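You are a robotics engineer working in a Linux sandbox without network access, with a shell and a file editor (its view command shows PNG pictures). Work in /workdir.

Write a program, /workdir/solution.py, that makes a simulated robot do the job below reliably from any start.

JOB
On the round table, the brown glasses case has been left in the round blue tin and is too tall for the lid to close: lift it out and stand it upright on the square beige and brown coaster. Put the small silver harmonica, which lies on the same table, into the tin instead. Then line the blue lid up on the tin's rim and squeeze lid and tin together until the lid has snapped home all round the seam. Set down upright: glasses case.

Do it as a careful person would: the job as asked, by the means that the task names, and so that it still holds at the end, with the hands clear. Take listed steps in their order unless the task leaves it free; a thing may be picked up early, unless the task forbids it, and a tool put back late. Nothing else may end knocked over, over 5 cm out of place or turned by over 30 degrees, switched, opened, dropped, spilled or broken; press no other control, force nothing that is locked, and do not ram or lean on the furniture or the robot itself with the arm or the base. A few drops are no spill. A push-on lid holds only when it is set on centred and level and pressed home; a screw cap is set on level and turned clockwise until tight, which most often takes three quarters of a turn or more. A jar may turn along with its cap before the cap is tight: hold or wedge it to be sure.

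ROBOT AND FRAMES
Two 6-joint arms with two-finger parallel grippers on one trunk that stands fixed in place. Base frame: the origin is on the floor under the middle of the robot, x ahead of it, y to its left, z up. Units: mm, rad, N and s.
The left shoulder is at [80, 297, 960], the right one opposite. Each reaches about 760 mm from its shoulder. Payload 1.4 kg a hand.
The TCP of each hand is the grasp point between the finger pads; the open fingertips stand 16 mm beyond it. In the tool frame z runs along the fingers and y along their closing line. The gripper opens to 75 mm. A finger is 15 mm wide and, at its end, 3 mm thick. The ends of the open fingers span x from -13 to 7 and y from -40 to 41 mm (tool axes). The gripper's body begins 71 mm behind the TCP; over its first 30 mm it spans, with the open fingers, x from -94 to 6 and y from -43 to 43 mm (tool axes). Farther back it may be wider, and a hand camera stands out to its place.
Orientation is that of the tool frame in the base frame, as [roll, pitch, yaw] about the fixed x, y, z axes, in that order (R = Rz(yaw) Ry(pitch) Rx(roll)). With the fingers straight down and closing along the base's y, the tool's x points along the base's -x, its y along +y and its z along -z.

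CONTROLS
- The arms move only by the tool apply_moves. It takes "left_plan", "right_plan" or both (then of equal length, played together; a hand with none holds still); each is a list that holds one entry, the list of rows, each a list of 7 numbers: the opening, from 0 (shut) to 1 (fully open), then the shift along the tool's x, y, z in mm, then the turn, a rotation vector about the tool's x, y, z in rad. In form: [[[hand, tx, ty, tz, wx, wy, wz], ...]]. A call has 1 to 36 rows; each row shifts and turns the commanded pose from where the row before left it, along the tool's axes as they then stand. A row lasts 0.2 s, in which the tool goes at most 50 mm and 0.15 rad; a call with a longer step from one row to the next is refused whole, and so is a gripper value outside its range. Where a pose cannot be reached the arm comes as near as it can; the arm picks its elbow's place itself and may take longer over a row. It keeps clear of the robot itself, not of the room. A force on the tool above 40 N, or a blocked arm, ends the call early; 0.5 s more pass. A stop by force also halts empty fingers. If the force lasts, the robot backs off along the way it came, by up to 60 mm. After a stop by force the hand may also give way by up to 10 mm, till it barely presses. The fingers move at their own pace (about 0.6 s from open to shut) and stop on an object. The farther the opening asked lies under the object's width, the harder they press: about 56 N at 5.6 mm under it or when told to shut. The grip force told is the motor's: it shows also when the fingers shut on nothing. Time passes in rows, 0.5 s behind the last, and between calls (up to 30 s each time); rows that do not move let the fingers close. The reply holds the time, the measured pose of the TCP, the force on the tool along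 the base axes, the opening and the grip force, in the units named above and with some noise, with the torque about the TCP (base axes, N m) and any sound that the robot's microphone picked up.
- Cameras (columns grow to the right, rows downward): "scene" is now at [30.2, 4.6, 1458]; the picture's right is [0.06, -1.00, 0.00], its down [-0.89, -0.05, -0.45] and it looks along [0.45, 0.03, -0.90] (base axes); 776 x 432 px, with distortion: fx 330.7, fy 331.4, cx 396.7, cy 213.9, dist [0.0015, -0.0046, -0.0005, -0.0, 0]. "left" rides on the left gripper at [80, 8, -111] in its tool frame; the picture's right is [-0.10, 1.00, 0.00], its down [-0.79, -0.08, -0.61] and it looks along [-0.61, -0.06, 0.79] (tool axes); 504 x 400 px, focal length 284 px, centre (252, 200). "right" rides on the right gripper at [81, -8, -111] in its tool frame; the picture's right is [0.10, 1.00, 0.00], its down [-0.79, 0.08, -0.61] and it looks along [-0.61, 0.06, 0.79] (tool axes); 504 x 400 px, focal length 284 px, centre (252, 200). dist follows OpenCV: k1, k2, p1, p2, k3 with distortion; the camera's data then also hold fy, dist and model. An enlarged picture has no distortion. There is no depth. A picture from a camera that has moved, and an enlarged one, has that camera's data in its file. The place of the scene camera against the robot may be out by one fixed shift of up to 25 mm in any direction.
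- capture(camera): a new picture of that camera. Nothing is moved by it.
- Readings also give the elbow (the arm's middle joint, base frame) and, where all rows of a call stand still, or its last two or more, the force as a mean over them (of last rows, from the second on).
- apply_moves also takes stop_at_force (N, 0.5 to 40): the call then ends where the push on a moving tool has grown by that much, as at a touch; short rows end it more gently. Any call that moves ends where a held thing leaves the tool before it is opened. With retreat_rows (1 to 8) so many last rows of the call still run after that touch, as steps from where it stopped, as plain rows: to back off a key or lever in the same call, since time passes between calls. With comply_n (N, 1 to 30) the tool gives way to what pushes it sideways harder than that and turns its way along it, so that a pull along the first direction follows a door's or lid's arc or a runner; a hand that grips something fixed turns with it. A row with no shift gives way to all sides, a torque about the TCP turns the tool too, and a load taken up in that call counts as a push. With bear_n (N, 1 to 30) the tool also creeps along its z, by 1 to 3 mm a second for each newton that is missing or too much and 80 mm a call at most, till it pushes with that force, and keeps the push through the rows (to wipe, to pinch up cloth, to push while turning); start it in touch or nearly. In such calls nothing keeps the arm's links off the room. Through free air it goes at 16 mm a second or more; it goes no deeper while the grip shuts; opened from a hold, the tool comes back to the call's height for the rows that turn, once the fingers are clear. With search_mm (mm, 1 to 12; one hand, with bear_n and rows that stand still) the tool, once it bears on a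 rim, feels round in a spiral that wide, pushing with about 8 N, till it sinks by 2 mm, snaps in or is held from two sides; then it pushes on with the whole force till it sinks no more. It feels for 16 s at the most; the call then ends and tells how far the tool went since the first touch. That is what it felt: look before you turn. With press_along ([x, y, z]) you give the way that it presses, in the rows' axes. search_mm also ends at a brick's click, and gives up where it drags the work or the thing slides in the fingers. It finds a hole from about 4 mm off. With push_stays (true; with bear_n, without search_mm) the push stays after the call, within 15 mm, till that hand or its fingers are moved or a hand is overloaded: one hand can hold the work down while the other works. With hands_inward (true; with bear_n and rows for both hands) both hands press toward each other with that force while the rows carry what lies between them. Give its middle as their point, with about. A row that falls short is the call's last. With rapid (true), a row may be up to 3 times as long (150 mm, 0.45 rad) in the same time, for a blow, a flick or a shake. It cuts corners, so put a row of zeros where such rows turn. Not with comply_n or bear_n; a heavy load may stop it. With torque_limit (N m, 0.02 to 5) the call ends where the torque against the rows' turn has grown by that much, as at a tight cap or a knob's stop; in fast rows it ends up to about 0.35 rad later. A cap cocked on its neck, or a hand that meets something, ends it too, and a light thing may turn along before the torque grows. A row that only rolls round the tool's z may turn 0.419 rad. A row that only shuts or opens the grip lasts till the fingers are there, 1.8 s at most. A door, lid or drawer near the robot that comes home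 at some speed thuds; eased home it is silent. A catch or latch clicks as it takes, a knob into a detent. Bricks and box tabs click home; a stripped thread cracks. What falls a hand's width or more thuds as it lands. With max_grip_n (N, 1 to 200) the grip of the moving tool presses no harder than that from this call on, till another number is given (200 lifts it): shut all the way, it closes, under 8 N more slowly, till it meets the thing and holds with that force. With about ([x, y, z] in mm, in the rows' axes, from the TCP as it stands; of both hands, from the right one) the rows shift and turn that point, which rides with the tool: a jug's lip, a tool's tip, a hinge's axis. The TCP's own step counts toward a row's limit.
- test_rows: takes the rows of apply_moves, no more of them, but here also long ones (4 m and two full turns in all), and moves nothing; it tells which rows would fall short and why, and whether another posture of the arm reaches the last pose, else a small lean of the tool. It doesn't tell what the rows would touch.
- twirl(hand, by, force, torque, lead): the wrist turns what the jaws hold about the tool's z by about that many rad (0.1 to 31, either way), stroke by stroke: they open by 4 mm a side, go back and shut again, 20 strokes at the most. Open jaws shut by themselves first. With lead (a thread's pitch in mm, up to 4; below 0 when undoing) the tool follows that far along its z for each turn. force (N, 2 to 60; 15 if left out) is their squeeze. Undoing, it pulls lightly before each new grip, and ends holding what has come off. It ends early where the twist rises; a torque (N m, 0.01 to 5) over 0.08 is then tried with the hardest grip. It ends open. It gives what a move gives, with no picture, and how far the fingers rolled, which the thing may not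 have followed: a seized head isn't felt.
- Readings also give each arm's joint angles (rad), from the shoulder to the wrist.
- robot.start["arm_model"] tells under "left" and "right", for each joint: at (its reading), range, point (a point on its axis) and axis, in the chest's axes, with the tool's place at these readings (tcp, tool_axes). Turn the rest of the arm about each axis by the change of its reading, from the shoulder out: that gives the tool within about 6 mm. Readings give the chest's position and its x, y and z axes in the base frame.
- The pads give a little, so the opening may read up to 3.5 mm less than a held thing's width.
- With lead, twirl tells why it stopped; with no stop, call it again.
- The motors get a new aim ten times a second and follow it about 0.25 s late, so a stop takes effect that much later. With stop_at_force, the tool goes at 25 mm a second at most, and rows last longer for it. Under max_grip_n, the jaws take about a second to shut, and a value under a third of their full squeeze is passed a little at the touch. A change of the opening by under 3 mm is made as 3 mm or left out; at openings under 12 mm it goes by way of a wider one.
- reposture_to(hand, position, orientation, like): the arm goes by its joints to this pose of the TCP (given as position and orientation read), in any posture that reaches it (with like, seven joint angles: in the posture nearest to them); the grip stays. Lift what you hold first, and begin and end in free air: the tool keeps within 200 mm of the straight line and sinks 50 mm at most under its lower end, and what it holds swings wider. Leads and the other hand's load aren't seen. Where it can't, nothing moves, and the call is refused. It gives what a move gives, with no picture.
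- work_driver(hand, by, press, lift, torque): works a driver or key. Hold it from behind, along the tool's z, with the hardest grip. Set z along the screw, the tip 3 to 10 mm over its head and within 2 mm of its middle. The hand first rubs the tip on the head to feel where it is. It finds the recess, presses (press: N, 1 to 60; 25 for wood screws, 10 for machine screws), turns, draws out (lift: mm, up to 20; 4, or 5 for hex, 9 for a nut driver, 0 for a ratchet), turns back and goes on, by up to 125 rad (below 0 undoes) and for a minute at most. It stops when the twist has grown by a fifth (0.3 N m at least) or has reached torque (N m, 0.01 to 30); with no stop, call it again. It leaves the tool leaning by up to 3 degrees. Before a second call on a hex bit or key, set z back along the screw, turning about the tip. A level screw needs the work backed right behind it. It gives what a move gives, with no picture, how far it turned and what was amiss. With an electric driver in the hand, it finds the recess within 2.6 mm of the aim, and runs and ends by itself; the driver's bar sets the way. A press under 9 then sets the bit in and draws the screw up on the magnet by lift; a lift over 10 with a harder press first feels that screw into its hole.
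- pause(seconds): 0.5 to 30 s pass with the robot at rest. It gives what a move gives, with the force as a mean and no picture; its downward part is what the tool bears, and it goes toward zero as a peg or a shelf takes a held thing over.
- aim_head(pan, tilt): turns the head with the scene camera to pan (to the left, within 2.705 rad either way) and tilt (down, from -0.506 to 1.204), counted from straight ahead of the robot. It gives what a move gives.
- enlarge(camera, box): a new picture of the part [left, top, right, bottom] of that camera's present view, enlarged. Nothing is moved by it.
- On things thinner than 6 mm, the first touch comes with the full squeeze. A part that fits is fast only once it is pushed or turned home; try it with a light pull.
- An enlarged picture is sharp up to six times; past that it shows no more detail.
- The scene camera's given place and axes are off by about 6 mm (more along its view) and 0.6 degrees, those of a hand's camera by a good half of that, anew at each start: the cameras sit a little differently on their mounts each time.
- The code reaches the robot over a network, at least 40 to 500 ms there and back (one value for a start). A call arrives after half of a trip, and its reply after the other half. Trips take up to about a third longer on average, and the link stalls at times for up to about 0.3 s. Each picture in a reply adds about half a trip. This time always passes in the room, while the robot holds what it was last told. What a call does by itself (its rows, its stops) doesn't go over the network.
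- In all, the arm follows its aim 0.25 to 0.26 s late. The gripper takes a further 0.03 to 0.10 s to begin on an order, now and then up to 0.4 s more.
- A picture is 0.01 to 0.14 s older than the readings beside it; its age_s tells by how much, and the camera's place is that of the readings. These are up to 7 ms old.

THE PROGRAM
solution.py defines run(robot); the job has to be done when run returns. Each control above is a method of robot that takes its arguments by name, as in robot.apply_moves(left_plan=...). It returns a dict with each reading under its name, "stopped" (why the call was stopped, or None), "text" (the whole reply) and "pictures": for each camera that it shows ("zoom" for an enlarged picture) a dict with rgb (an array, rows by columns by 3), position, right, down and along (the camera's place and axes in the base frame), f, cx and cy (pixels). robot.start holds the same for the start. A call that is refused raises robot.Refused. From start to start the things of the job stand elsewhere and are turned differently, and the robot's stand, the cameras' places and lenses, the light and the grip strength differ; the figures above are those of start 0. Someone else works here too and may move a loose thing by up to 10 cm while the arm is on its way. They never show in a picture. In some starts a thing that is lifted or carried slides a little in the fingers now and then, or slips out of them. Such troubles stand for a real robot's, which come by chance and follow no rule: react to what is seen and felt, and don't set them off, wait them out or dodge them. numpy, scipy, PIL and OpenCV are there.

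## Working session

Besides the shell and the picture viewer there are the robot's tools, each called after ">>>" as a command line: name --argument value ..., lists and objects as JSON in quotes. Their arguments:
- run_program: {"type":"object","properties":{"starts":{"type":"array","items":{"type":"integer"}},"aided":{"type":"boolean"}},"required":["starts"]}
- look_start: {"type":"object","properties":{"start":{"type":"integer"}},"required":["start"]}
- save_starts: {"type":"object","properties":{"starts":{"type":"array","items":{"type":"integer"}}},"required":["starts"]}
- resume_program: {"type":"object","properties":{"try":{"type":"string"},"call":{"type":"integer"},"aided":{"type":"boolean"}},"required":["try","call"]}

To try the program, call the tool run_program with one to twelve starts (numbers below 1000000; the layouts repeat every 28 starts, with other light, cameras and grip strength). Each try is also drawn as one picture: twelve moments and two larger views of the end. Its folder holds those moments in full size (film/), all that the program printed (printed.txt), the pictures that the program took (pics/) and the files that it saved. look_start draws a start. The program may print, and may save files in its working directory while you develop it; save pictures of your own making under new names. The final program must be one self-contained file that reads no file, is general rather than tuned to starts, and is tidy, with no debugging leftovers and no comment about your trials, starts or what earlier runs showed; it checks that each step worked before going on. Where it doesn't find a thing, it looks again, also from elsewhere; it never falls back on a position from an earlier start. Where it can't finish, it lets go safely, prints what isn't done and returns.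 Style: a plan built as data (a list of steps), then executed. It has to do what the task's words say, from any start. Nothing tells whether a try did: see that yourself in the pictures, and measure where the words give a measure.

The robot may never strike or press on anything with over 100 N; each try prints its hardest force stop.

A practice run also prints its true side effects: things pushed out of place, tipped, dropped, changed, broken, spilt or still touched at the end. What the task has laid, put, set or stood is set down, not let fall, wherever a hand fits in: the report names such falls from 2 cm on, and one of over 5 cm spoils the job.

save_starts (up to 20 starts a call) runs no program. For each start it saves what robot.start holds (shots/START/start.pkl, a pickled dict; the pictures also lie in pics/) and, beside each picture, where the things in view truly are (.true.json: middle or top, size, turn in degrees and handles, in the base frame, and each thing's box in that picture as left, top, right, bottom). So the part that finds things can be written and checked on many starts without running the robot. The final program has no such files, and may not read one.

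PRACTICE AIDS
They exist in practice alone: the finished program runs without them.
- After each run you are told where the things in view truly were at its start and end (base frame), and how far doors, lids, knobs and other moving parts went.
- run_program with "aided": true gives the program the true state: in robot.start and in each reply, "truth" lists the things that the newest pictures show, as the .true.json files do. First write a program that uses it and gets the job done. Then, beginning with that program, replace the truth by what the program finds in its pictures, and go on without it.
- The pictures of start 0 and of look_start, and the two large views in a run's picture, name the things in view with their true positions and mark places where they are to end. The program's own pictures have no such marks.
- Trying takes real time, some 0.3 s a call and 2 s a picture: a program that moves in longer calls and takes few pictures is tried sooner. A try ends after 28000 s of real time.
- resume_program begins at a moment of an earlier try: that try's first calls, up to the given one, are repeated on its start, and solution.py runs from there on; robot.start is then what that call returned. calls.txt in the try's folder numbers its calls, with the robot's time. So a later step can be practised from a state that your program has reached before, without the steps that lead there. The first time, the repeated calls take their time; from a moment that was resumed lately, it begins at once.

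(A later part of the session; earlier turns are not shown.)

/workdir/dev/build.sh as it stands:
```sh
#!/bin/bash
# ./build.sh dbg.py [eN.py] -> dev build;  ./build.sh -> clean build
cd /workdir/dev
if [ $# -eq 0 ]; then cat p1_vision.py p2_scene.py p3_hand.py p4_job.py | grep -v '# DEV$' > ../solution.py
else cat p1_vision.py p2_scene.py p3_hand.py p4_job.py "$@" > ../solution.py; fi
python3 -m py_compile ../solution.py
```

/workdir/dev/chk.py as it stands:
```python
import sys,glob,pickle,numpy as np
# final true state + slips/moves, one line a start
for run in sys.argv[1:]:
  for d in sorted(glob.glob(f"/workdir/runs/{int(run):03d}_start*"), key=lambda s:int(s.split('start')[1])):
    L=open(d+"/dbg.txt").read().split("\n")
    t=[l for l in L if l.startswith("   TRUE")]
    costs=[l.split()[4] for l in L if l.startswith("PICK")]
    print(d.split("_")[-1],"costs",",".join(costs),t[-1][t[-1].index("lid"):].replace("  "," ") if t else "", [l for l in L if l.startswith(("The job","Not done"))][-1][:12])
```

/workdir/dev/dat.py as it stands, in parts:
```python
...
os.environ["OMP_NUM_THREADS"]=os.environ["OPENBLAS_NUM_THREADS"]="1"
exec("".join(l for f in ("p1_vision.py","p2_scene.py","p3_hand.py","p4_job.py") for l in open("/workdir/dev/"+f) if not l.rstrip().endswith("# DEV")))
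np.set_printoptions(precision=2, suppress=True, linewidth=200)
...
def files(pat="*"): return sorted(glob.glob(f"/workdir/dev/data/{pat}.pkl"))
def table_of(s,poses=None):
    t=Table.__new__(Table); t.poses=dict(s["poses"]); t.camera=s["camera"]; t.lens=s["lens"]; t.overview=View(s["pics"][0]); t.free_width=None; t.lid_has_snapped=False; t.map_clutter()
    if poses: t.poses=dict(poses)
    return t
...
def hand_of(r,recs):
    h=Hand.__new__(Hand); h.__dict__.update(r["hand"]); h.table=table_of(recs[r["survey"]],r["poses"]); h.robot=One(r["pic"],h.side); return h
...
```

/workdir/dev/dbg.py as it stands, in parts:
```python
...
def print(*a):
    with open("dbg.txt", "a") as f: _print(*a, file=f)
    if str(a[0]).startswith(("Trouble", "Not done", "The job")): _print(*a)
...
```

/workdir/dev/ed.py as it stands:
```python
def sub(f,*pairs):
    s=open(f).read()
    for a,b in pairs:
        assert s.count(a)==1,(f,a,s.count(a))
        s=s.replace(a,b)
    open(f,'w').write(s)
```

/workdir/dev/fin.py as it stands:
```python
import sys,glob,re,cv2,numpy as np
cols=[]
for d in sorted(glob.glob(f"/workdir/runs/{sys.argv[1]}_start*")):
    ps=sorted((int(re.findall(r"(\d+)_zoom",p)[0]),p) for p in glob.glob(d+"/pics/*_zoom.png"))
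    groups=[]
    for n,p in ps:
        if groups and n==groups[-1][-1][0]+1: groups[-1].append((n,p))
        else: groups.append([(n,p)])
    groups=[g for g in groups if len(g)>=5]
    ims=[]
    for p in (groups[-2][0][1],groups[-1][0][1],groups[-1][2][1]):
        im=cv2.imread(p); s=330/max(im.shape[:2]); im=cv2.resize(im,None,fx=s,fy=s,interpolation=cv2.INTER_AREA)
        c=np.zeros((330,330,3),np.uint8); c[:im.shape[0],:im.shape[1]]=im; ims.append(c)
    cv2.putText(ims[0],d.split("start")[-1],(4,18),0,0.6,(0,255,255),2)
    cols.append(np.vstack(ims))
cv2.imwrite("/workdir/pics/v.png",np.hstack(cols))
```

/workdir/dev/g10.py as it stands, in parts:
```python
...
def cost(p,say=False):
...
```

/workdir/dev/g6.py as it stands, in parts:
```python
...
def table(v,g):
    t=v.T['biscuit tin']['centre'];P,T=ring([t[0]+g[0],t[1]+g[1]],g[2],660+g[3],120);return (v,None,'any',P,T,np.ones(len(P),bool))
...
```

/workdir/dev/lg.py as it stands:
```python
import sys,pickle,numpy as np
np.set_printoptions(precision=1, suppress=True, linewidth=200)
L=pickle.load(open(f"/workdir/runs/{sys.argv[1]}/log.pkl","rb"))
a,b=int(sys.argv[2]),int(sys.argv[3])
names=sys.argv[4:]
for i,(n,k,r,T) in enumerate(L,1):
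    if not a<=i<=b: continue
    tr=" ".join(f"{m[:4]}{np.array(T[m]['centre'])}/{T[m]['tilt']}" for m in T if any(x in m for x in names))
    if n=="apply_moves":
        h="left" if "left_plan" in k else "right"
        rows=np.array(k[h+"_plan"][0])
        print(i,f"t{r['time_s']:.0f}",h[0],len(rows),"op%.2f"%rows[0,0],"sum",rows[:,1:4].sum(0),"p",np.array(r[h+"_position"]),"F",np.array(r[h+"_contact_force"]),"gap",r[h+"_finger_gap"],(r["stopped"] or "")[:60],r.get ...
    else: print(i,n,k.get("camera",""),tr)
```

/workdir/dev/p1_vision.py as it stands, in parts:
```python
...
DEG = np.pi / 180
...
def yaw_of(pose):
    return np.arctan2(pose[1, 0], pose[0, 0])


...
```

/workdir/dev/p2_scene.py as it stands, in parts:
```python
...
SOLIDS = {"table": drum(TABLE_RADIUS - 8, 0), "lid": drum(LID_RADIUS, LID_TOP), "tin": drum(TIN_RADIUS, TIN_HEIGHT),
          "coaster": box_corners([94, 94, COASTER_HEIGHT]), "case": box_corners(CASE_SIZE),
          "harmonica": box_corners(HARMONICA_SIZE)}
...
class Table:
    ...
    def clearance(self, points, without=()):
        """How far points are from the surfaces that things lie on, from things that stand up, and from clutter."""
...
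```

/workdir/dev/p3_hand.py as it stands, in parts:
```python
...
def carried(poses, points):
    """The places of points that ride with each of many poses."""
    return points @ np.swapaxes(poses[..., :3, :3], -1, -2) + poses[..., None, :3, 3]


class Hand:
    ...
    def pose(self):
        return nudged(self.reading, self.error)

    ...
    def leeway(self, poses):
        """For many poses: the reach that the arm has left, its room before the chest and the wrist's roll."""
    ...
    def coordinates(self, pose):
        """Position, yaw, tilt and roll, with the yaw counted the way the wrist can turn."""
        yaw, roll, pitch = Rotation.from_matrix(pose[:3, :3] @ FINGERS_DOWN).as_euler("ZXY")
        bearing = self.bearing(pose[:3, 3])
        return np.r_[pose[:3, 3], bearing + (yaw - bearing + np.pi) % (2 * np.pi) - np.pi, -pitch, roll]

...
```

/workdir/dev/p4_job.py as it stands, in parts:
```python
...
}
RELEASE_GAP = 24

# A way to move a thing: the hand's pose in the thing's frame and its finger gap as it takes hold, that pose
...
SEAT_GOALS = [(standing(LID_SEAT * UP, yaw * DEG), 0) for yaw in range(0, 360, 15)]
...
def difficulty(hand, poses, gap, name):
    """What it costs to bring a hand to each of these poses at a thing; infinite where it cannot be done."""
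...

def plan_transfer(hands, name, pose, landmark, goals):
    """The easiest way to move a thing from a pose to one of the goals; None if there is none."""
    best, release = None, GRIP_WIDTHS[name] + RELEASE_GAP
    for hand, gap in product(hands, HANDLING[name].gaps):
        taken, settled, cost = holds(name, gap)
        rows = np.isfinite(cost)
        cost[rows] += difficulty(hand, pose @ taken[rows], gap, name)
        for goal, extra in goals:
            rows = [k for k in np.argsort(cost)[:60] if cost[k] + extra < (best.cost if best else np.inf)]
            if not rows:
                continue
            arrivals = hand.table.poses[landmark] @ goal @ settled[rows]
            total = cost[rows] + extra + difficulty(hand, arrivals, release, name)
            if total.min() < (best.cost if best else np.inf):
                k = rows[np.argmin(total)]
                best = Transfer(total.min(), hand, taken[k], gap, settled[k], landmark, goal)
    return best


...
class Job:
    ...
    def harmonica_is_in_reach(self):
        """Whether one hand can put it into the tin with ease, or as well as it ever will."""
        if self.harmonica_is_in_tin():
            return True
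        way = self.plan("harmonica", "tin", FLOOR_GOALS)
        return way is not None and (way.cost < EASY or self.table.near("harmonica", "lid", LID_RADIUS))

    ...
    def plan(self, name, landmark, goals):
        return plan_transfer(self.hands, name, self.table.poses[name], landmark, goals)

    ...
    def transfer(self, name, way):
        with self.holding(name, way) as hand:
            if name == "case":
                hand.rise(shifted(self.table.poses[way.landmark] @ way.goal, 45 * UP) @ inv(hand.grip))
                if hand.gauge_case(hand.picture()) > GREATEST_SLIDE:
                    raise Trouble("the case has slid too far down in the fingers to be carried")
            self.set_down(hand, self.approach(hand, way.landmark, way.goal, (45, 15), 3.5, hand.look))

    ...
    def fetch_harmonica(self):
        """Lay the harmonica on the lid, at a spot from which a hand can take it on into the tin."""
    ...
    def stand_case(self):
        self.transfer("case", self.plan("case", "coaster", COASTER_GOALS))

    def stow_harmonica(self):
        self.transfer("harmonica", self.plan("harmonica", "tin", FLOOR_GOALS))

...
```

```bash
cd /workdir/dev && python3 - <<'E'
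from ed import sub
sub("p4_job.py",
("""def plan_transfer(hands""","""def crowding(table, name, pose, turned):
    \"\"\"What it costs that the shutting fingers swing a thing into each of the turned poses, toward its neighbours.\"\"\"
    length, width, _ = SOLIDS[name].max(0) + SWING_ROOM
    sides = np.array([(x, y, 2.5) for x in np.linspace(-length, length, 9) for y in (-width, width)])
    before, after = (np.min(table.clearance(carried(poses, sides), [name]), axis=0) < 0 for poses in (pose, turned))
    return 60 * np.sum(after & ~before, axis=-1)


def plan_transfer(hands"""),
("""        cost[rows] += difficulty(hand, pose @ taken[rows], gap, name)
""","""        cost[rows] += difficulty(hand, pose @ taken[rows], gap, name)
        rows = np.isfinite(cost)
        cost[rows] += crowding(hand.table, name, pose, pose @ taken[rows] @ inv(settled[rows]))
"""),
("RELEASE_GAP = 24\n","RELEASE_GAP, SWING_ROOM = 24, 7\n"))
E
cat u5.py; sed -n 1,40p v3.py; python3 - <<'E'
import pickle
L=pickle.load(open("/workdir/runs/025_start1001/log.pkl","rb"))
print([(k["max_grip_n"],r["left_finger_gap"],r["left_grasp_force"]) for n,k,r,T in L if "max_grip_n" in k])
E
```

```text
from dat import *
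import time
np.set_printoptions(precision=0)
def show(w,pose,lm):
    if w is None: return "None"
    h=w.hand; c=h.coordinates(pose@w.hold); g=h.table.poses[lm]@w.goal@w.settled
    return f"{h.side[0]} c{w.cost:.0f} g{w.gap} y{c[3]/DEG:.0f} t{c[4]/DEG:.0f} tw{(yaw_of(w.hold)-yaw_of(w.settled))/DEG%360:.0f} o{w.hold[0,3]:.0f} lee{h.leeway(pose@w.hold)[:2]}{h.leeway(g)[:2]}"
for f in files(*sys.argv[1:]):
    recs=pickle.load(open(f,"rb")); t0=time.time()
    job=Job.__new__(Job); job.table=t=table_of(recs[0]); t.lid_has_snapped=False; job.hands=[]
    for r in recs[1:3]:
        h=hand_of(r,recs); h.table=t; h.error=r["error"]; job.hands.append(h)
    out=[]
    job.transfer=lambda n,w:(out.append(n[:3]+" "+show(w,t.poses[n],w and w.landmark)),w and t.poses.__setitem__(n,t.poses[w.landmark]@w.goal))
    if not job.harmonica_is_in_reach(): job.fetch_harmonica()
    job.stand_case(); job.stow_harmonica(); job.transfer('lid',job.plan('lid','tin',SEAT_GOALS))
    print(f[-11:-4],*out,f"{time.time()-t0:.0f}s",sep=" | ")
from dat import *
from multiprocessing import Pool
np.set_printoptions(precision=0)
def one(f):
    recs=pickle.load(open(f,"rb")); t=table_of(recs[0]); hands=[]
    for r in recs[1:3]:
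        h=hand_of(r,recs); h.table=t; h.error=r["error"]; hands.append(h)
    rnd=np.random.default_rng(1); p0=t.poses["harmonica"]; out=[]; n=0; costs=[]
    u=np.array(recs[0]["truth"]["biscuit tin"]["centre"][:2])-t.place("tin")[:2]
    for _ in range(300):
        a=rnd.uniform(0,6.28); d=rnd.uniform(50,100); p=shifted(p0,(d*np.cos(a),d*np.sin(a),0))
        pts=apply(p,[(x,y,8) for x in np.linspace(-51,51,7) for y in (-14,14)])
        if norm(pts[:,:2]-t.place("table")[:2],axis=1).max()>255: continue
        if norm(pts[:,:2]-t.place("lid")[:2],axis=1).min()<106: continue
        if np.abs(pts[:,:2]-t.place("coaster")[:2]).max(1).min()<52: continue
        if t.width_at(pts).min()<3: continue
        t.poses["harmonica"]=p; best=np.inf
        for h in hands:
            for gap in OPEN_GAPS["harmonica"]:
                taken,settled,cost=holds("harmonica",gap); rows=np.isfinite(cost)
                best=min(best,(cost[rows]+difficulty(h,p@taken[rows],gap,"harmonica")).min())
        costs.append(best)
        if best>200: out.append(f"{p[:2,3]+u}{best:.0f}")
        if len(costs)>=20: break
    return f[-11:-4],round(yaw_of(p0)/DEG),len(costs),int(np.sum(np.isinf(costs))),out
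fs={int(f.split("start")[1][:-4])%28:f for f in files("0*")}
with Pool(2) as p:
    for o in p.imap(one,[fs[k] for k in sorted(fs)]): print(*o)
[(6, 29.7, 6.4), (200, 27.4, 54.9), (6, 44.0, 5.7), (200, 43.4, 52.0), (6, 28.6, 5.7), (200, 27.7, 50.0), (6, 20.7, 6.8), (200, 20.2, 52.4)]
```

```bash
cd /workdir/dev && python3 mkdata.py 24 >/dev/null; cat > u7.py <<'E'
from dat import *
import dat
from multiprocessing import Pool
np.set_printoptions(precision=0)
real=crowding
def show(w,pose):
    if w is None: return "None"
    c=w.hand.coordinates(pose@w.hold)
    return f"{w.hand.side[0]} c{w.cost:.0f} g{w.gap} y{c[3]/DEG:.0f} t{c[4]/DEG:.0f} tw{((yaw_of(w.hold)-yaw_of(w.settled))/DEG+180)%360-180:.0f} o{w.hold[0,3]:.0f} lee{w.hand.leeway(pose@w.hold)[0]:.0f}"
def one(f):
    recs=pickle.load(open(f,"rb")); res=[]
    for fn in (lambda *a:0,real):
        dat.crowding=fn
        job=Job.__new__(Job); job.table=t=table_of(recs[0]); job.hands=[]
        for r in recs[1:3]:
            h=hand_of(r,recs); h.table=t; h.error=r["error"]; job.hands.append(h)
        out=[]
        job.transfer=lambda n,w:(out.append(n[:3]+" "+show(w,t.poses[n])),w and t.poses.__setitem__(n,t.poses[w.landmark]@w.goal))
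        if not job.harmonica_is_in_reach(): job.fetch_harmonica()
        job.stand_case(); job.stow_harmonica(); job.transfer('lid',job.plan('lid','tin',SEAT_GOALS))
        res.append(out)
    return f[-13:-4],[(a,b) for a,b in zip(*res) if a!=b]
fs={int(f.split("start")[1][:-4])%28:f for f in files("0*")}
print("layouts missing",set(range(28))-set(fs))
with Pool(2) as p:
    for n,o in p.imap(one,[fs[k] for k in sorted(fs)]):
        if o: print(n,o)
E
time python3 u7.py
```

```text
layouts missing {19}
start3045 [('har l c106 g74 y-46 t40 tw30 o-26 lee40', 'har r c113 g74 y74 t40 tw-30 o-14 lee28'), ('har l c10 g58 y-40 t10 tw0 o11 lee75', 'har l c15 g58 y0 t15 tw0 o-12 lee53')]
real	1m7.755s
user	2m9.252s
sys	0m2.372s
```

```bash
cd /workdir/dev && ./build.sh dbg.py
```

```text
(no output)
```

>>> run_program --starts '[1001,49,47,38]' --aided true

```text
start 1001: the program ran to its end; ended at 202 s after 142 calls; force stops 0; side effects: none; picture: runs/026_start1001/film.png
truly, at the start (base frame, mm): glasses case middle [480.0, 230.0, 709.0], turned 90.0 degrees; coaster middle [615.0, 120.0, 662.0], turned 90.0 degrees; harmonica middle [578.0, 7.0, 670.0], turned 102.0 degrees; biscuit tin top [480.0, 230.0, 664.0], turned 90.0 degrees; biscuit tin middle [480.0, 230.0, 702.0], turned 90.0 degrees; controller piano seventh d key middle [340.0, 519.0, 758.0], slid to -0.0 (shut 0.0, open 10.0); controller piano seventh c key middle [314.0, 517.0, 758.0], slid to -0.0 (shut 0.0, open 10.0); controller piano sixth b key middle [295.0, 514.0, 758.0], slid to -0.0 (shut 0.0, open 10.0); controller piano seventh e key middle [365.0, 521.0, 758.0], slid to -0.0 (shut 0.0, open 10.0); controller piano seventh f key middle [385.0, 521.0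, 758.0], slid to -0.0 (shut 0.0, open 10.0); controller piano sixth a key middle [270.0, 512.0, 758.0], slid to -0.0 (shut 0.0, open 10.0); controller piano seventh g key middle [410.0, 524.0, 758.0], slid to -0.0 (shut 0.0, open 10.0); controller piano sixth g key middle [245.0, 509.0, 758.0], slid to -0.0 (shut 0.0, open 10.0); controller piano seventh a key middle [435.0, 526.0, 758.0], slid to -0.0 (shut 0.0, open 10.0); controller piano seventh c sharp key middle [323.0, 552.0, 770.0], slid to -0.0 (shut 0.0, open 10.0); controller piano seventh d sharp key middle [351.0, 554.0, 770.0], slid to -0.0 (shut 0.0, open 10.0)
truly, at the end (base frame, mm): glasses case middle [617.0, 120.0, 710.0], turned -180.0 degrees; coaster middle [615.0, 120.0, 662.0], turned 90.0 degrees; biscuit tin middle [480.0, 231.0, 702.0], turned 90.0 degrees; controller piano sixth g key middle [245.0, 509.0, 758.0], slid to -0.0 (shut 0.0, open 10.0); controller piano sixth f key middle [220.0, 507.0, 758.0], slid to -0.0 (shut 0.0, open 10.0); controller piano sixth a key middle [270.0, 512.0, 758.0], slid to -0.0 (shut 0.0, open 10.0); controller piano sixth f sharp key middle [228.0, 543.0, 770.0], slid to -0.0 (shut 0.0, open 10.0); controller piano sixth g sharp key middle [255.0, 545.0, 770.0], slid to -0.0 (shut 0.0, open 10.0); controller piano sixth e key middle [201.0, 507.0, 758.0], slid to -0.0 (shut 0.0, open 10.0); controller piano sixth b key middle [295.0, 514.0, 758.0], slid to -0.0 (shut 0.0, open 10.0); controller piano sixth a sharp key middle [281.0, 548.0, 770.0], slid to -0.0 (shut 0.0, open 10.0); controller piano sixth d sharp key middle [186.0, 539.0, 770.0], slid to -0.0 (shut 0.0, open 10.0); controller piano sixth d key middle [175.0, 505.0, 758.0], slid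 to -0.0 (shut 0.0, open 10.0); controller piano seventh c key middle [314.0, 517.0, 758.0], slid to -0.0 (shut 0.0, open 10.0); controller piano sixth c sharp key middle [159.0, 537.0, 770.0], slid to -0.0 (shut 0.0, open 10.0); controller piano seventh c sharp key middle [323.0, 552.0, 770.0], slid to -0.0 (shut 0.0, open 10.0)
truly, parts that move: controller piano seventh d key slides from 0 (shut) to 10 (open) mm: -0 at the start, -0 to -0 on the way, -0 at the end; controller piano seventh c key slides from 0 (shut) to 10 (open) mm: -0 at the start, -0 to -0 on the way, -0 at the end; controller piano sixth b key slides from 0 (shut) to 10 (open) mm: -0 at the start, -0 to -0 on the way, -0 at the end; controller piano seventh e key slides from 0 (shut) to 10 (open) mm: -0 at the start, -0 to -0 on the way, -0 at the end; controller piano seventh f key slides from 0 (shut) to 10 (open) mm: -0 at the start, -0 to -0 on the way, -0 at the end; controller piano sixth a key slides from 0 (shut) to 10 (open) mm: -0 at the start, -0 to -0 on the way, -0 at the end; controller piano seventh g key slides from 0 (shut) to 10 (open) mm: -0 at the start, -0 to -0 on the way, -0 at the end; controller piano sixth g key slides from 0 (shut) to 10 (open) mm: -0 at the start, -0 to -0 on the way, -0 at the end
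The job is done.

start 49: the program ran to its end; ended at 268 s after 149 calls; force stops 0; side effects: none; picture: runs/026_start49/film.png
truly, at the start (base frame, mm): glasses case middle [480.0, 230.0, 709.0], turned 90.0 degrees; coaster middle [615.0, 120.0, 662.0], turned 90.0 degrees; harmonica middle [578.0, 7.0, 670.0], turned 102.0 degrees; biscuit tin top [480.0, 230.0, 664.0], turned 90.0 degrees; biscuit tin middle [480.0, 230.0, 702.0], turned 90.0 degrees; lid middle [440.0, 20.0, 677.0], turned 90.0 degrees; controller piano sixth b key middle [295.0, 514.0, 758.0], slid to -0.0 (shut 0.0, open 10.0); controller piano sixth a key middle [270.0, 512.0, 758.0], slid to -0.0 (shut 0.0, open 10.0); controller piano seventh c key middle [314.0, 517.0, 758.0], slid to -0.0 (shut 0.0, open 10.0); controller piano sixth g key middle [245.0, 509.0, 758.0], slid to -0.0 (shut 0.0, open 10.0); controller piano seventh d key middle [340.0, 519.0, 758.0], slid to -0.0 (shut 0.0, open 10.0); controller piano sixth f key middle [220.0, 507.0, 758.0], slid to -0.0 (shut 0.0, open 10.0); controller piano seventh e key middle [365.0, 521.0, 758.0], slid to -0.0 (shut 0.0, open 10.0); controller piano seventh f key middle [385.0, 521.0, 758.0], slid to -0.0 (shut 0.0, open 10.0); controller piano sixth e key middle [201.0, 507.0, 758.0], slid to -0.0 (shut 0.0, open 10.0); controller piano seventh g key middle [410.0, 524.0, 758.0], slid to -0.0 (shut 0.0, open 10.0)
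truly, at the end (base frame, mm): glasses case middle [615.0, 119.0, 710.0], turned 179.0 degrees; coaster middle [615.0, 120.0, 662.0], turned 90.0 degrees; biscuit tin middle [480.0, 230.0, 702.0], turned 90.0 degrees; controller piano sixth g key middle [245.0, 509.0, 758.0], slid to -0.0 (shut 0.0, open 10.0); controller piano sixth f key middle [220.0, 507.0, 758.0], slid to -0.0 (shut 0.0, open 10.0); controller piano sixth a key middle [270.0, 512.0, 758.0], slid to -0.0 (shut 0.0, open 10.0); controller piano sixth e key middle [201.0, 507.0, 758.0], slid to -0.0 (shut 0.0, open 10.0); controller piano sixth f sharp key middle [228.0, 543.0, 770.0], slid to -0.0 (shut 0.0, open 10.0); controller piano sixth g sharp key middle [255.0, 545.0, 770.0], slid to -0.0 (shut 0.0, open 10.0); controller piano sixth b key middle [295.0, 514.0, 758.0], slid to -0.0 (shut 0.0, open 10.0); controller piano sixth a sharp key middle [281.0, 548.0, 770.0], slid to -0.0 (shut 0.0, open 10.0); controller piano sixth d sharp key middle [186.0, 539.0, 770.0], slid to -0.0 (shut 0.0, open 10.0); controller piano sixth d key middle [175.0, 505.0, 758.0], slid to -0.0 (shut 0.0, open 10.0); controller piano seventh c key middle [314.0, 517.0, 758.0], slid to -0.0 (shut 0.0, open 10.0); controller piano sixth c sharp key middle [159.0, 537.0, 770.0], slid to -0.0 (shut 0.0, open 10.0); controller piano seventh c sharp key middle [323.0, 552.0, 770.0], slid to -0.0 (shut 0.0, open 10.0)
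truly, parts that move: controller piano sixth b key slides from 0 (shut) to 10 (open) mm: -0 at the start, -0 to -0 on the way, -0 at the end; controller piano sixth a key slides from 0 (shut) to 10 (open) mm: -0 at the start, -0 to -0 on the way, -0 at the end; controller piano seventh c key slides from 0 (shut) to 10 (open) mm: -0 at the start, -0 to -0 on the way, -0 at the end; controller piano sixth g key slides from 0 (shut) to 10 (open) mm: -0 at the start, -0 to -0 on the way, -0 at the end; controller piano seventh d key slides from 0 (shut) to 10 (open) mm: -0 at the start, -0 to -0 on the way, -0 at the end; controller piano sixth f key slides from 0 (shut) to 10 (open) mm: -0 at the start, -0 to -0 on the way, -0 at the end; controller piano seventh e key slides from 0 (shut) to 10 (open) mm: -0 at the start, -0 to -0 on the way, -0 at the end; controller piano seventh f key slides from 0 (shut) to 10 (open) mm: -0 at the start, -0 to -0 on the way, -0 at the end
The job is done.

start 47: the program ran to its end; ended at 253 s after 143 calls; force stops 0; side effects: none; picture: runs/026_start47/film.png
truly, at the start (base frame, mm): glasses case middle [430.0, 280.0, 709.0], turned 90.0 degrees; coaster middle [565.0, 170.0, 662.0], turned 90.0 degrees; harmonica middle [566.0, 60.0, 670.0], turned -52.0 degrees; biscuit tin top [430.0, 280.0, 664.0], turned 90.0 degrees; biscuit tin middle [430.0, 280.0, 702.0], turned 90.0 degrees; controller piano seventh f key middle [334.0, 571.0, 758.0], slid to -0.0 (shut 0.0, open 10.0); controller piano seventh e key middle [315.0, 571.0, 758.0], slid to -0.0 (shut 0.0, open 10.0); controller piano seventh g key middle [360.0, 574.0, 758.0], slid to -0.0 (shut 0.0, open 10.0); controller piano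 seventh d key middle [290.0, 569.0, 758.0], slid to -0.0 (shut 0.0, open 10.0); controller piano seventh a key middle [385.0, 576.0, 758.0], slid to -0.0 (shut 0.0, open 10.0); controller piano seventh c key middle [264.0, 567.0, 758.0], slid to -0.0 (shut 0.0, open 10.0); controller piano sixth b key middle [245.0, 564.0, 758.0], slid to -0.0 (shut 0.0, open 10.0); controller piano seventh b key middle [410.0, 578.0, 758.0], slid to -0.0 (shut 0.0, open 10.0); controller piano sixth a key middle [220.0, 562.0, 758.0], slid to -0.0 (shut 0.0, open 10.0); controller piano seventh d sharp key middle [301.0, 604.0, 770.0], slid to -0.0 (shut 0.0, open 10.0); controller piano seventh f sharp key middle [343.0, 608.0, 770.0], slid to -0.0 (shut 0.0, open 10.0)
truly, at the end (base frame, mm): glasses case middle [566.0, 169.0, 710.0], turned 180.0 degrees; coaster middle [565.0, 170.0, 662.0], turned 90.0 degrees; biscuit tin middle [430.0, 280.0, 702.0], turned 90.0 degrees; mixer power switch middle [504.0, -296.0, 888.0], turned to 46.0 degrees (shut 0.0, open 46.0); controller piano sixth b key middle [245.0, 564.0, 758.0], slid to -0.0 (shut 0.0, open 10.0); controller piano sixth a key middle [220.0, 562.0, 758.0], slid to -0.0 (shut 0.0, open 10.0); controller piano seventh c key middle [264.0, 567.0, 758.0], slid to -0.0 (shut 0.0, open 10.0); controller piano sixth g key middle [195.0, 559.0, 758.0], slid to -0.0 (shut 0.0, open 10.0); controller piano seventh d key middle [290.0, 569.0, 758.0], slid to -0.0 (shut 0.0, open 10.0); controller piano sixth f key middle [170.0, 557.0, 758.0], slid to -0.0 (shut 0.0, open 10.0); controller piano sixth a sharp key middle [231.0, 598.0, 770.0], slid to -0.0 (shut 0.0, open 10.0); controller piano sixth g sharp key middle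 [205.0, 595.0, 770.0], slid to -0.0 (shut 0.0, open 10.0); mixer gain knob middle [475.0, -413.0, 896.0], turned to 108.0 degrees (shut 0.0, open 270.0); controller piano seventh c sharp key middle [273.0, 601.0, 770.0], slid to -0.0 (shut 0.0, open 10.0); controller piano seventh e key middle [315.0, 571.0, 758.0], slid to -0.0 (shut 0.0, open 10.0); controller piano sixth e key middle [151.0, 557.0, 758.0], slid to -0.0 (shut 0.0, open 10.0)
truly, parts that move: controller piano seventh f key slides from 0 (shut) to 10 (open) mm: -0 at the start, -0 to -0 on the way, -0 at the end; controller piano seventh e key slides from 0 (shut) to 10 (open) mm: -0 at the start, -0 to -0 on the way, -0 at the end; controller piano seventh g key slides from 0 (shut) to 10 (open) mm: -0 at the start, -0 to -0 on the way, -0 at the end; controller piano seventh d key slides from 0 (shut) to 10 (open) mm: -0 at the start, -0 to -0 on the way, -0 at the end; controller piano seventh a key slides from 0 (shut) to 10 (open) mm: -0 at the start, -0 to -0 on the way, -0 at the end; controller piano seventh c key slides from 0 (shut) to 10 (open) mm: -0 at the start, -0 to -0 on the way, -0 at the end; controller piano sixth b key slides from 0 (shut) to 10 (open) mm: -0 at the start, -0 to -0 on the way, -0 at the end; controller piano seventh b key slides from 0 (shut) to 10 (open) mm: -0 at the start, -0 to -0 on the way, -0 at the end
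The job is done.

start 38: the program ran to its end; ended at 266 s after 171 calls; force stops 0; side effects: none; picture: runs/026_start38/film.png
truly, at the start (base frame, mm): glasses case middle [430.0, 230.0, 709.0], turned 90.0 degrees; coaster middle [565.0, 120.0, 662.0], turned 90.0 degrees; harmonica middle [549.0, -35.0, 670.0], turned -70.0 degrees; biscuit tin top [430.0, 230.0, 664.0], turned 90.0 degrees; biscuit tin middle [430.0, 230.0, 702.0], turned 90.0 degrees; controller piano seventh d key middle [290.0, 519.0, 758.0], slid to -0.0 (shut 0.0, open 10.0); controller piano seventh e key middle [316.0, 521.0, 758.0], slid to -0.0 (shut 0.0, open 10.0); controller piano seventh c key middle [264.0, 516.0, 758.0], slid to -0.0 (shut 0.0, open 10.0); controller piano seventh f key middle [335.0, 521.0, 758.0], slid to -0.0 (shut 0.0, open 10.0); controller piano sixth b key middle [246.0, 514.0, 758.0], slid to -0.0 (shut 0.0, open 10.0); controller piano seventh g key middle [360.0, 524.0, 758.0], slid to -0.0 (shut 0.0, open 10.0); controller piano sixth a key middle [220.0, 511.0, 758.0], slid to -0.0 (shut 0.0, open 10.0); controller piano seventh a key middle [385.0, 526.0, 758.0], slid to -0.0 (shut 0.0, open 10.0); lid middle [390.0, 20.0, 677.0], turned 90.0 degrees; controller piano sixth g key middle [195.0, 509.0, 758.0], slid to -0.0 (shut 0.0, open 10.0); controller piano seventh d sharp key middle [301.0, 554.0, 770.0], slid to -0.0 (shut 0.0, open 10.0)
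truly, at the end (base frame, mm): glasses case middle [567.0, 119.0, 710.0], turned 180.0 degrees; coaster middle [565.0, 120.0, 662.0], turned 90.0 degrees; biscuit tin middle [430.0, 230.0, 702.0], turned 90.0 degrees; controller piano sixth b key middle [246.0, 514.0, 758.0], slid to -0.0 (shut 0.0, open 10.0); controller piano sixth a key middle [220.0, 511.0, 758.0], slid to -0.0 (shut 0.0, open 10.0); controller piano seventh c key middle [264.0, 516.0, 758.0], slid to -0.0 (shut 0.0, open 10.0); controller piano sixth g key middle [195.0, 509.0, 758.0], slid to -0.0 (shut 0.0, open 10.0); controller piano sixth a sharp key middle [231.0, 548.0, 770.0], slid to -0.0 (shut 0.0, open 10.0); controller piano seventh d key middle [290.0, 519.0, 758.0], slid to -0.0 (shut 0.0, open 10.0); controller piano sixth g sharp key middle [205.0, 545.0, 770.0], slid to -0.0 (shut 0.0, open 10.0); controller piano seventh c sharp key middle [273.0, 551.0, 770.0], slid to -0.0 (shut 0.0, open 10.0); controller piano sixth f key middle [170.0, 507.0, 758.0], slid to -0.0 (shut 0.0, open 10.0); controller piano sixth f sharp key middle [178.0, 543.0, 770.0], slid to -0.0 (shut 0.0, open 10.0); controller piano seventh e key middle [316.0, 521.0, 758.0], slid to -0.0 (shut 0.0, open 10.0); controller piano seventh d sharp key middle [301.0, 554.0, 770.0], slid to -0.0 (shut 0.0, open 10.0); controller piano seventh f key middle [335.0, 521.0, 758.0], slid to -0.0 (shut 0.0, open 10.0)
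truly, parts that move: controller piano seventh d key slides from 0 (shut) to 10 (open) mm: -0 at the start, -0 to -0 on the way, -0 at the end; controller piano seventh e key slides from 0 (shut) to 10 (open) mm: -0 at the start, -0 to -0 on the way, -0 at the end; controller piano seventh c key slides from 0 (shut) to 10 (open) mm: -0 at the start, -0 to -0 on the way, -0 at the end; controller piano seventh f key slides from 0 (shut) to 10 (open) mm: -0 at the start, -0 to -0 on the way, -0 at the end; controller piano sixth b key slides from 0 (shut) to 10 (open) mm: -0 at the start, -0 to -0 on the way, -0 at the end; controller piano seventh g key slides from 0 (shut) to 10 (open) mm: -0 at the start, -0 to -0 on the way, -0 at the end; controller piano sixth a key slides from 0 (shut) to 10 (open) mm: -0 at the start, -0 to -0 on the way, -0 at the end; controller piano seventh a key slides from 0 (shut) to 10 (open) mm: -0 at the start, -0 to -0 on the way, -0 at the end
Trouble: the harmonica slipped out of the fingers
Trouble: the harmonica slipped out of the fingers
The job is done.
```

```bash
cd /workdir/dev && python3 chk.py 026; python3 slide.py 026 | grep -v slid; grep -h -m1 "^PICK" ../runs/026_start{1001,49,47}/dbg.txt | cut -c1-170
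```

```text
start38 costs 45,32,39,7,6,0 lid [ 0. 0. 71.] 120/0 coa [ 135. -110.  0.] 90/0 cas [ 137. -111.  5.] 180/0 har [-14.  9.  4.] -29/0 The job is d
start47 costs 51,36,12,0 lid [ 0. 0. 71.] 120/0 coa [ 135. -110.  0.] 90/0 cas [ 136. -111.  5.] 180/0 har [1. 0. 4.] 0/0 The job is d
start49 costs 115,39,29,4 lid [ 0. 0. 71.] 105/0 coa [ 135. -110.  0.] 90/0 cas [ 135. -111.  5.] 179/0 har [ 1. -1. 4.] -1/0 The job is d
start1001 costs 124,48,16,4 lid [ 0. 0. 72.] 105/0 coa [ 135. -111.  0.] 90/0 cas [ 137. -111.  5.] -180/0 har [ 1. -1. 4.] 0/0 The job is d
026_start38
    c29(+2) LOST harm at [542. -37. 670.] tilt 0 stopped in row 7 (le
    c100(+2) LOST harm at [335. -11. 688.] tilt 4 stopped in row 7 (le
026_start47
026_start49
    c27 MOVED harm [8. 1. 1.]
026_start1001
PICK harmonica right cost 124 gap 74 [582.6   5.8 694.5  73.   40.    0. ] off [-14.5   2.6  20.6] goal [ -0.  -58.   17.5] 0 twist -30 leeway [ 23.9 276.1  -0.7] [180.7 
PICK harmonica right cost 115 gap 74 [582.3  -5.6 700.1  73.7  40.    0. ] off [-14.5   2.6  20.6] goal [ -0.  -58.   17.5] 0 twist -30 leeway [ 27.3 275.   -0.7] [183.3 
PICK harmonica left cost 51 gap 74 [558.   61.4 694.1 -32.1  35.   -0. ] off [ 4.3  1.6 21. ] goal [-37.3 -44.4  17.5] 140 twist 20 leeway [ 72.9 261.3   0.1] [234.6  59.
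```

```bash
cd /workdir/dev; python3 lg.py 026_start1001 128 138 lid | grep -v "capture\|enlarge" | cut -c1-200; python3 - <<'E'
import glob,pickle,collections
c=collections.Counter(); pre=collections.Counter()
for d in sorted(glob.glob("/workdir/runs/02[01256]_start*")):
    L=pickle.load(open(d+"/log.pkl","rb"))
    ks=[i for i,(n,k,r,T) in enumerate(L) if r.get("heard")]
    c[(tuple(str(L[i][2]["heard"]) for i in ks),L[-1][3]["lid"]["foot_top_z"][0])]+=1
    pre[(L[ks[0]-1][3]["lid"]["foot_top_z"][0],"press" if "bear_n" in L[ks[0]][1] else "other")]+=1
print(c); print(pre)
E
```

```text
128 t187 l 10 op0.00 sum [-13.4  -2.8   4.7] p [476.2 231.2 778.9] F [ 0.9  0.3 -0.6] gap 20.2   lid[479. 232. 759.]/7
131 t190 l 12 op0.00 sum [-3.5  0.3 16.2] p [480.8 229.3 768.8] F [-6.6  1.3  2. ] gap 20.2   lid[481. 231. 749.]/0
134 t192 l 2 op0.59 sum [0. 0. 0.] p [488.9 228.5 768.7] F [-4.3  1.8  1.5] gap 44.2  snap lid[480. 231. 749.]/0
135 t195 l 16 op0.59 sum [0. 0. 0.] p [490.1 228.3 765.9] F [-8.3  1.4 13.1] gap 44.0   lid[480. 231. 749.]/0
136 t198 l 9 op0.59 sum [-23.1   0.8 -83.8] p [495.3 227.9 813.5] F [-0.3 -0.1 -1.6] gap 44.2   lid[480. 231. 749.]/0
137 t202 l 17 op0.59 sum [ 246.4  157.5 -234.2] p [ 251.3  421.  1016.7] F [ 1.1 -0.3 -0.8] gap 44.2   lid[480. 231. 749.]/0
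Counter({(('snap',), 731.0): 24, (('thud', 'snap'), 731.0): 1, (('snap',), 730.0): 1, (('snap',), 732.0): 1})
Counter({(732.0, 'press'): 25, (660.0, 'other'): 1, (731.0, 'other'): 1})
```

```bash
cd /workdir/dev && grep -l thud ../runs/0[12]*/dbg.txt; for f in $(grep -l thud ../runs/02*/dbg.txt); do grep -n -B3 -A4 thud $f | cut -c1-260; d=$(basename $(dirname $f)); c=$(grep -m1 thud $f | sed 's/ *c\([0-9]*\) .*/\1/'); python3 lg.py $d $((c-4)) $((c+2)) lid harm glass | cut -c1-260; done
```

```text
../runs/020_start34/dbg.txt
57- look#30 l [388.3  29.7 739.3 -45.4  -0.5   0.1] err [ 3.2 18.8 14.2  2.   1.3 -4.4] tin4/4 cas5/5 lid41/41 tab11/12 coa15/15
58- look#31 l [386.9  29.3 714.3 -45.   -0.1  -0.1] err [ 2.9 18.6 14.2  2.1  1.3 -4.4] tab5/7 lid39/39 tin5/5 coa11/11
59-    gripped gap 19.6 grip change [-1.7  0.   0.4  0.  -0.2  0. ]
60:  c125 t208 l p [385.7  11.3 820. ] F [ 0.1 -0.1 -0.8] gap 0.0 46.3 stopped in row 9 (left hand): the held thing left the tool; the commanded pose is now the measured one ['heard: thud', 'stopped in row 9 (left hand): the held thing left the tool; the comma
61-Trouble: the lid slipped out of the fingers
62-SURVEY#32 tin [428.8 239.1 675.1] lid [ -40.4 -212.7    0. ] 0 coa [ 134.9 -110.1    0. ] -0 cas [ 136.9 -111.2    5. ] 177 har [-16.7   9.4   4. ] 151 missing []
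63-   TRUE tin [430. 230. 660.] lid [ -40. -213.    0.] 91/0 coa [ 135. -110.    0.] 90/0 cas [ 136. -111.    5.] -180/0 har [-17.   9.   4.] -29/0
64-Next: line the lid up and press it home
121 capture left glas[566. 119. 710.]/0 harm[413. 239. 674.]/0 lid[390.  20. 677.]/0
122 t203 l 6 op0.67 sum [ 3.3  0.1 27.4] p [384.   10.7 700.1] F [ 0.  -0.3  0.7] gap 49.3   glas[566. 119. 710.]/0 harm[413. 239. 674.]/0 lid[390.  20. 677.]/0
123 capture left glas[566. 119. 710.]/0 harm[413. 239. 674.]/0 lid[390.  20. 677.]/0
124 t205 l 2 op0.00 sum [0. 0. 0.] p [383.8  11.3 699.3] F [-2.8  1.3  2.5] gap 19.6   glas[566. 119. 710.]/0 harm[413. 239. 674.]/0 lid[389.  20. 677.]/0
125 t208 l 10 op0.00 sum [ -15.    -1.6 -142.8] p [385.7  11.3 820. ] F [ 0.1 -0.1 -0.8] gap 0.0 stopped in row 9 (left hand): the held thing left the tool;  thud glas[566. 119. 710.]/0 harm[413. 239. 674.]/0 lid[390.  17. 677.]/0
126 t209 l 2 op0.33 sum [0. 0. 0.] p [385.7  11.4 820. ] F [-1.1  0.  -1. ] gap 24.8   glas[566. 119. 710.]/0 harm[413. 239. 674.]/0 lid[390.  17. 677.]/0
127 t214 l 20 op0.33 sum [ 267.   326.1 -203. ] p [ 249.6  421.9 1018. ] F [-2.1 -1.4 -1.5] gap 24.8   glas[566. 119. 710.]/0 harm[413. 239. 674.]/0 lid[390.  17. 677.]/0
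```

```bash
cd /workdir/dev && ./build.sh && cp p1_vision.py p2_scene.py p3_hand.py p4_job.py bak/ && cp ../solution.py bak/solution_final.py && awk 'length>120' ../solution.py; grep -n "DEV\|debug\|pickle\|truth\|open(" ../solution.py; diff bak/solution_run023.py ../solution.py | grep '^>' ; md5sum ../solution.py
python3 - <<'E'
s=open("fin.py").read()
s=s.replace("for p in (groups[-2][0][1],groups[-1][0][1],groups[-1][2][1]):","for p in (groups[-2][0][1],groups[-1][2][1]):")
s=s.replace("s=330/max","s=390/max").replace("np.zeros((330,330,3)","np.zeros((222,390,3)").replace("c[:im.shape[0],:im.shape[1]]=im","im=im[:222]; c[:im.shape[0],:im.shape[1]]=im")
s=s.replace('cv2.imwrite("/workdir/pics/v.png",np.hstack(cols))','cols+=[0*cols[0]]*(-len(cols)%5)\ncv2.imwrite("/workdir/pics/v.png",np.vstack([np.hstack(cols[k:k+5]) for k in range(0,len(cols),5)]))')
open("fin.py","w").write(s)
E
```

```text
> GENTLE_GRIP, FULL_GRIP = 6, 200
>     def shut(self):
>         """Close the fingers gently, so that they flick nothing away, and then grip firmly."""
>         self.opening = 0.0
>         for force in (GENTLE_GRIP, FULL_GRIP):
>             self.play(np.zeros((2, 6)), max_grip_n=force)
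> 
>         if sum(fit.matched[name] for name in borne_out) >= ENOUGH_POINTS:
>         elif target:
>             poses = self.table.poses
>         else:
>         if target not in borne_out and fit.visible.get(target, 0) >= ENOUGH_POINTS:
>             raise Trouble(f"the {target} is not where it was")
>         return poses.get(target)
> RELEASE_GAP, SWING_ROOM = 24, 7
> def crowding(table, name, pose, turned):
>     """What it costs that the shutting fingers swing a thing into each of the turned poses, toward its neighbours."""
>     length, width, _ = SOLIDS[name].max(0) + SWING_ROOM
>     sides = np.array([(x, y, 2.5) for x in np.linspace(-length, length, 9) for y in (-width, width)])
>     before, after = (np.min(table.clearance(carried(poses, sides), [name]), axis=0) < 0 for poses in (pose, turned))
>     return 60 * np.sum(after & ~before, axis=-1)
> 
> 
>         rows = np.isfinite(cost)
>         cost[rows] += crowding(hand.table, name, pose, pose @ taken[rows] @ inv(settled[rows]))
>         above = shifted(self.table.poses[landmark] @ goal, heights[0] * UP) @ inv(hand.grip)
>         hand.travel(above)
>         try:
>             aim = look(landmark) @ goal
>         except Trouble:  # From high up only a corner of the landmark may show.
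>             hand.reach(above, 10, step=15)
>             aim = look(landmark) @ goal
>         hand.shut()
f508c5e00944dea7f58eee196475ac01  ../solution.py
```

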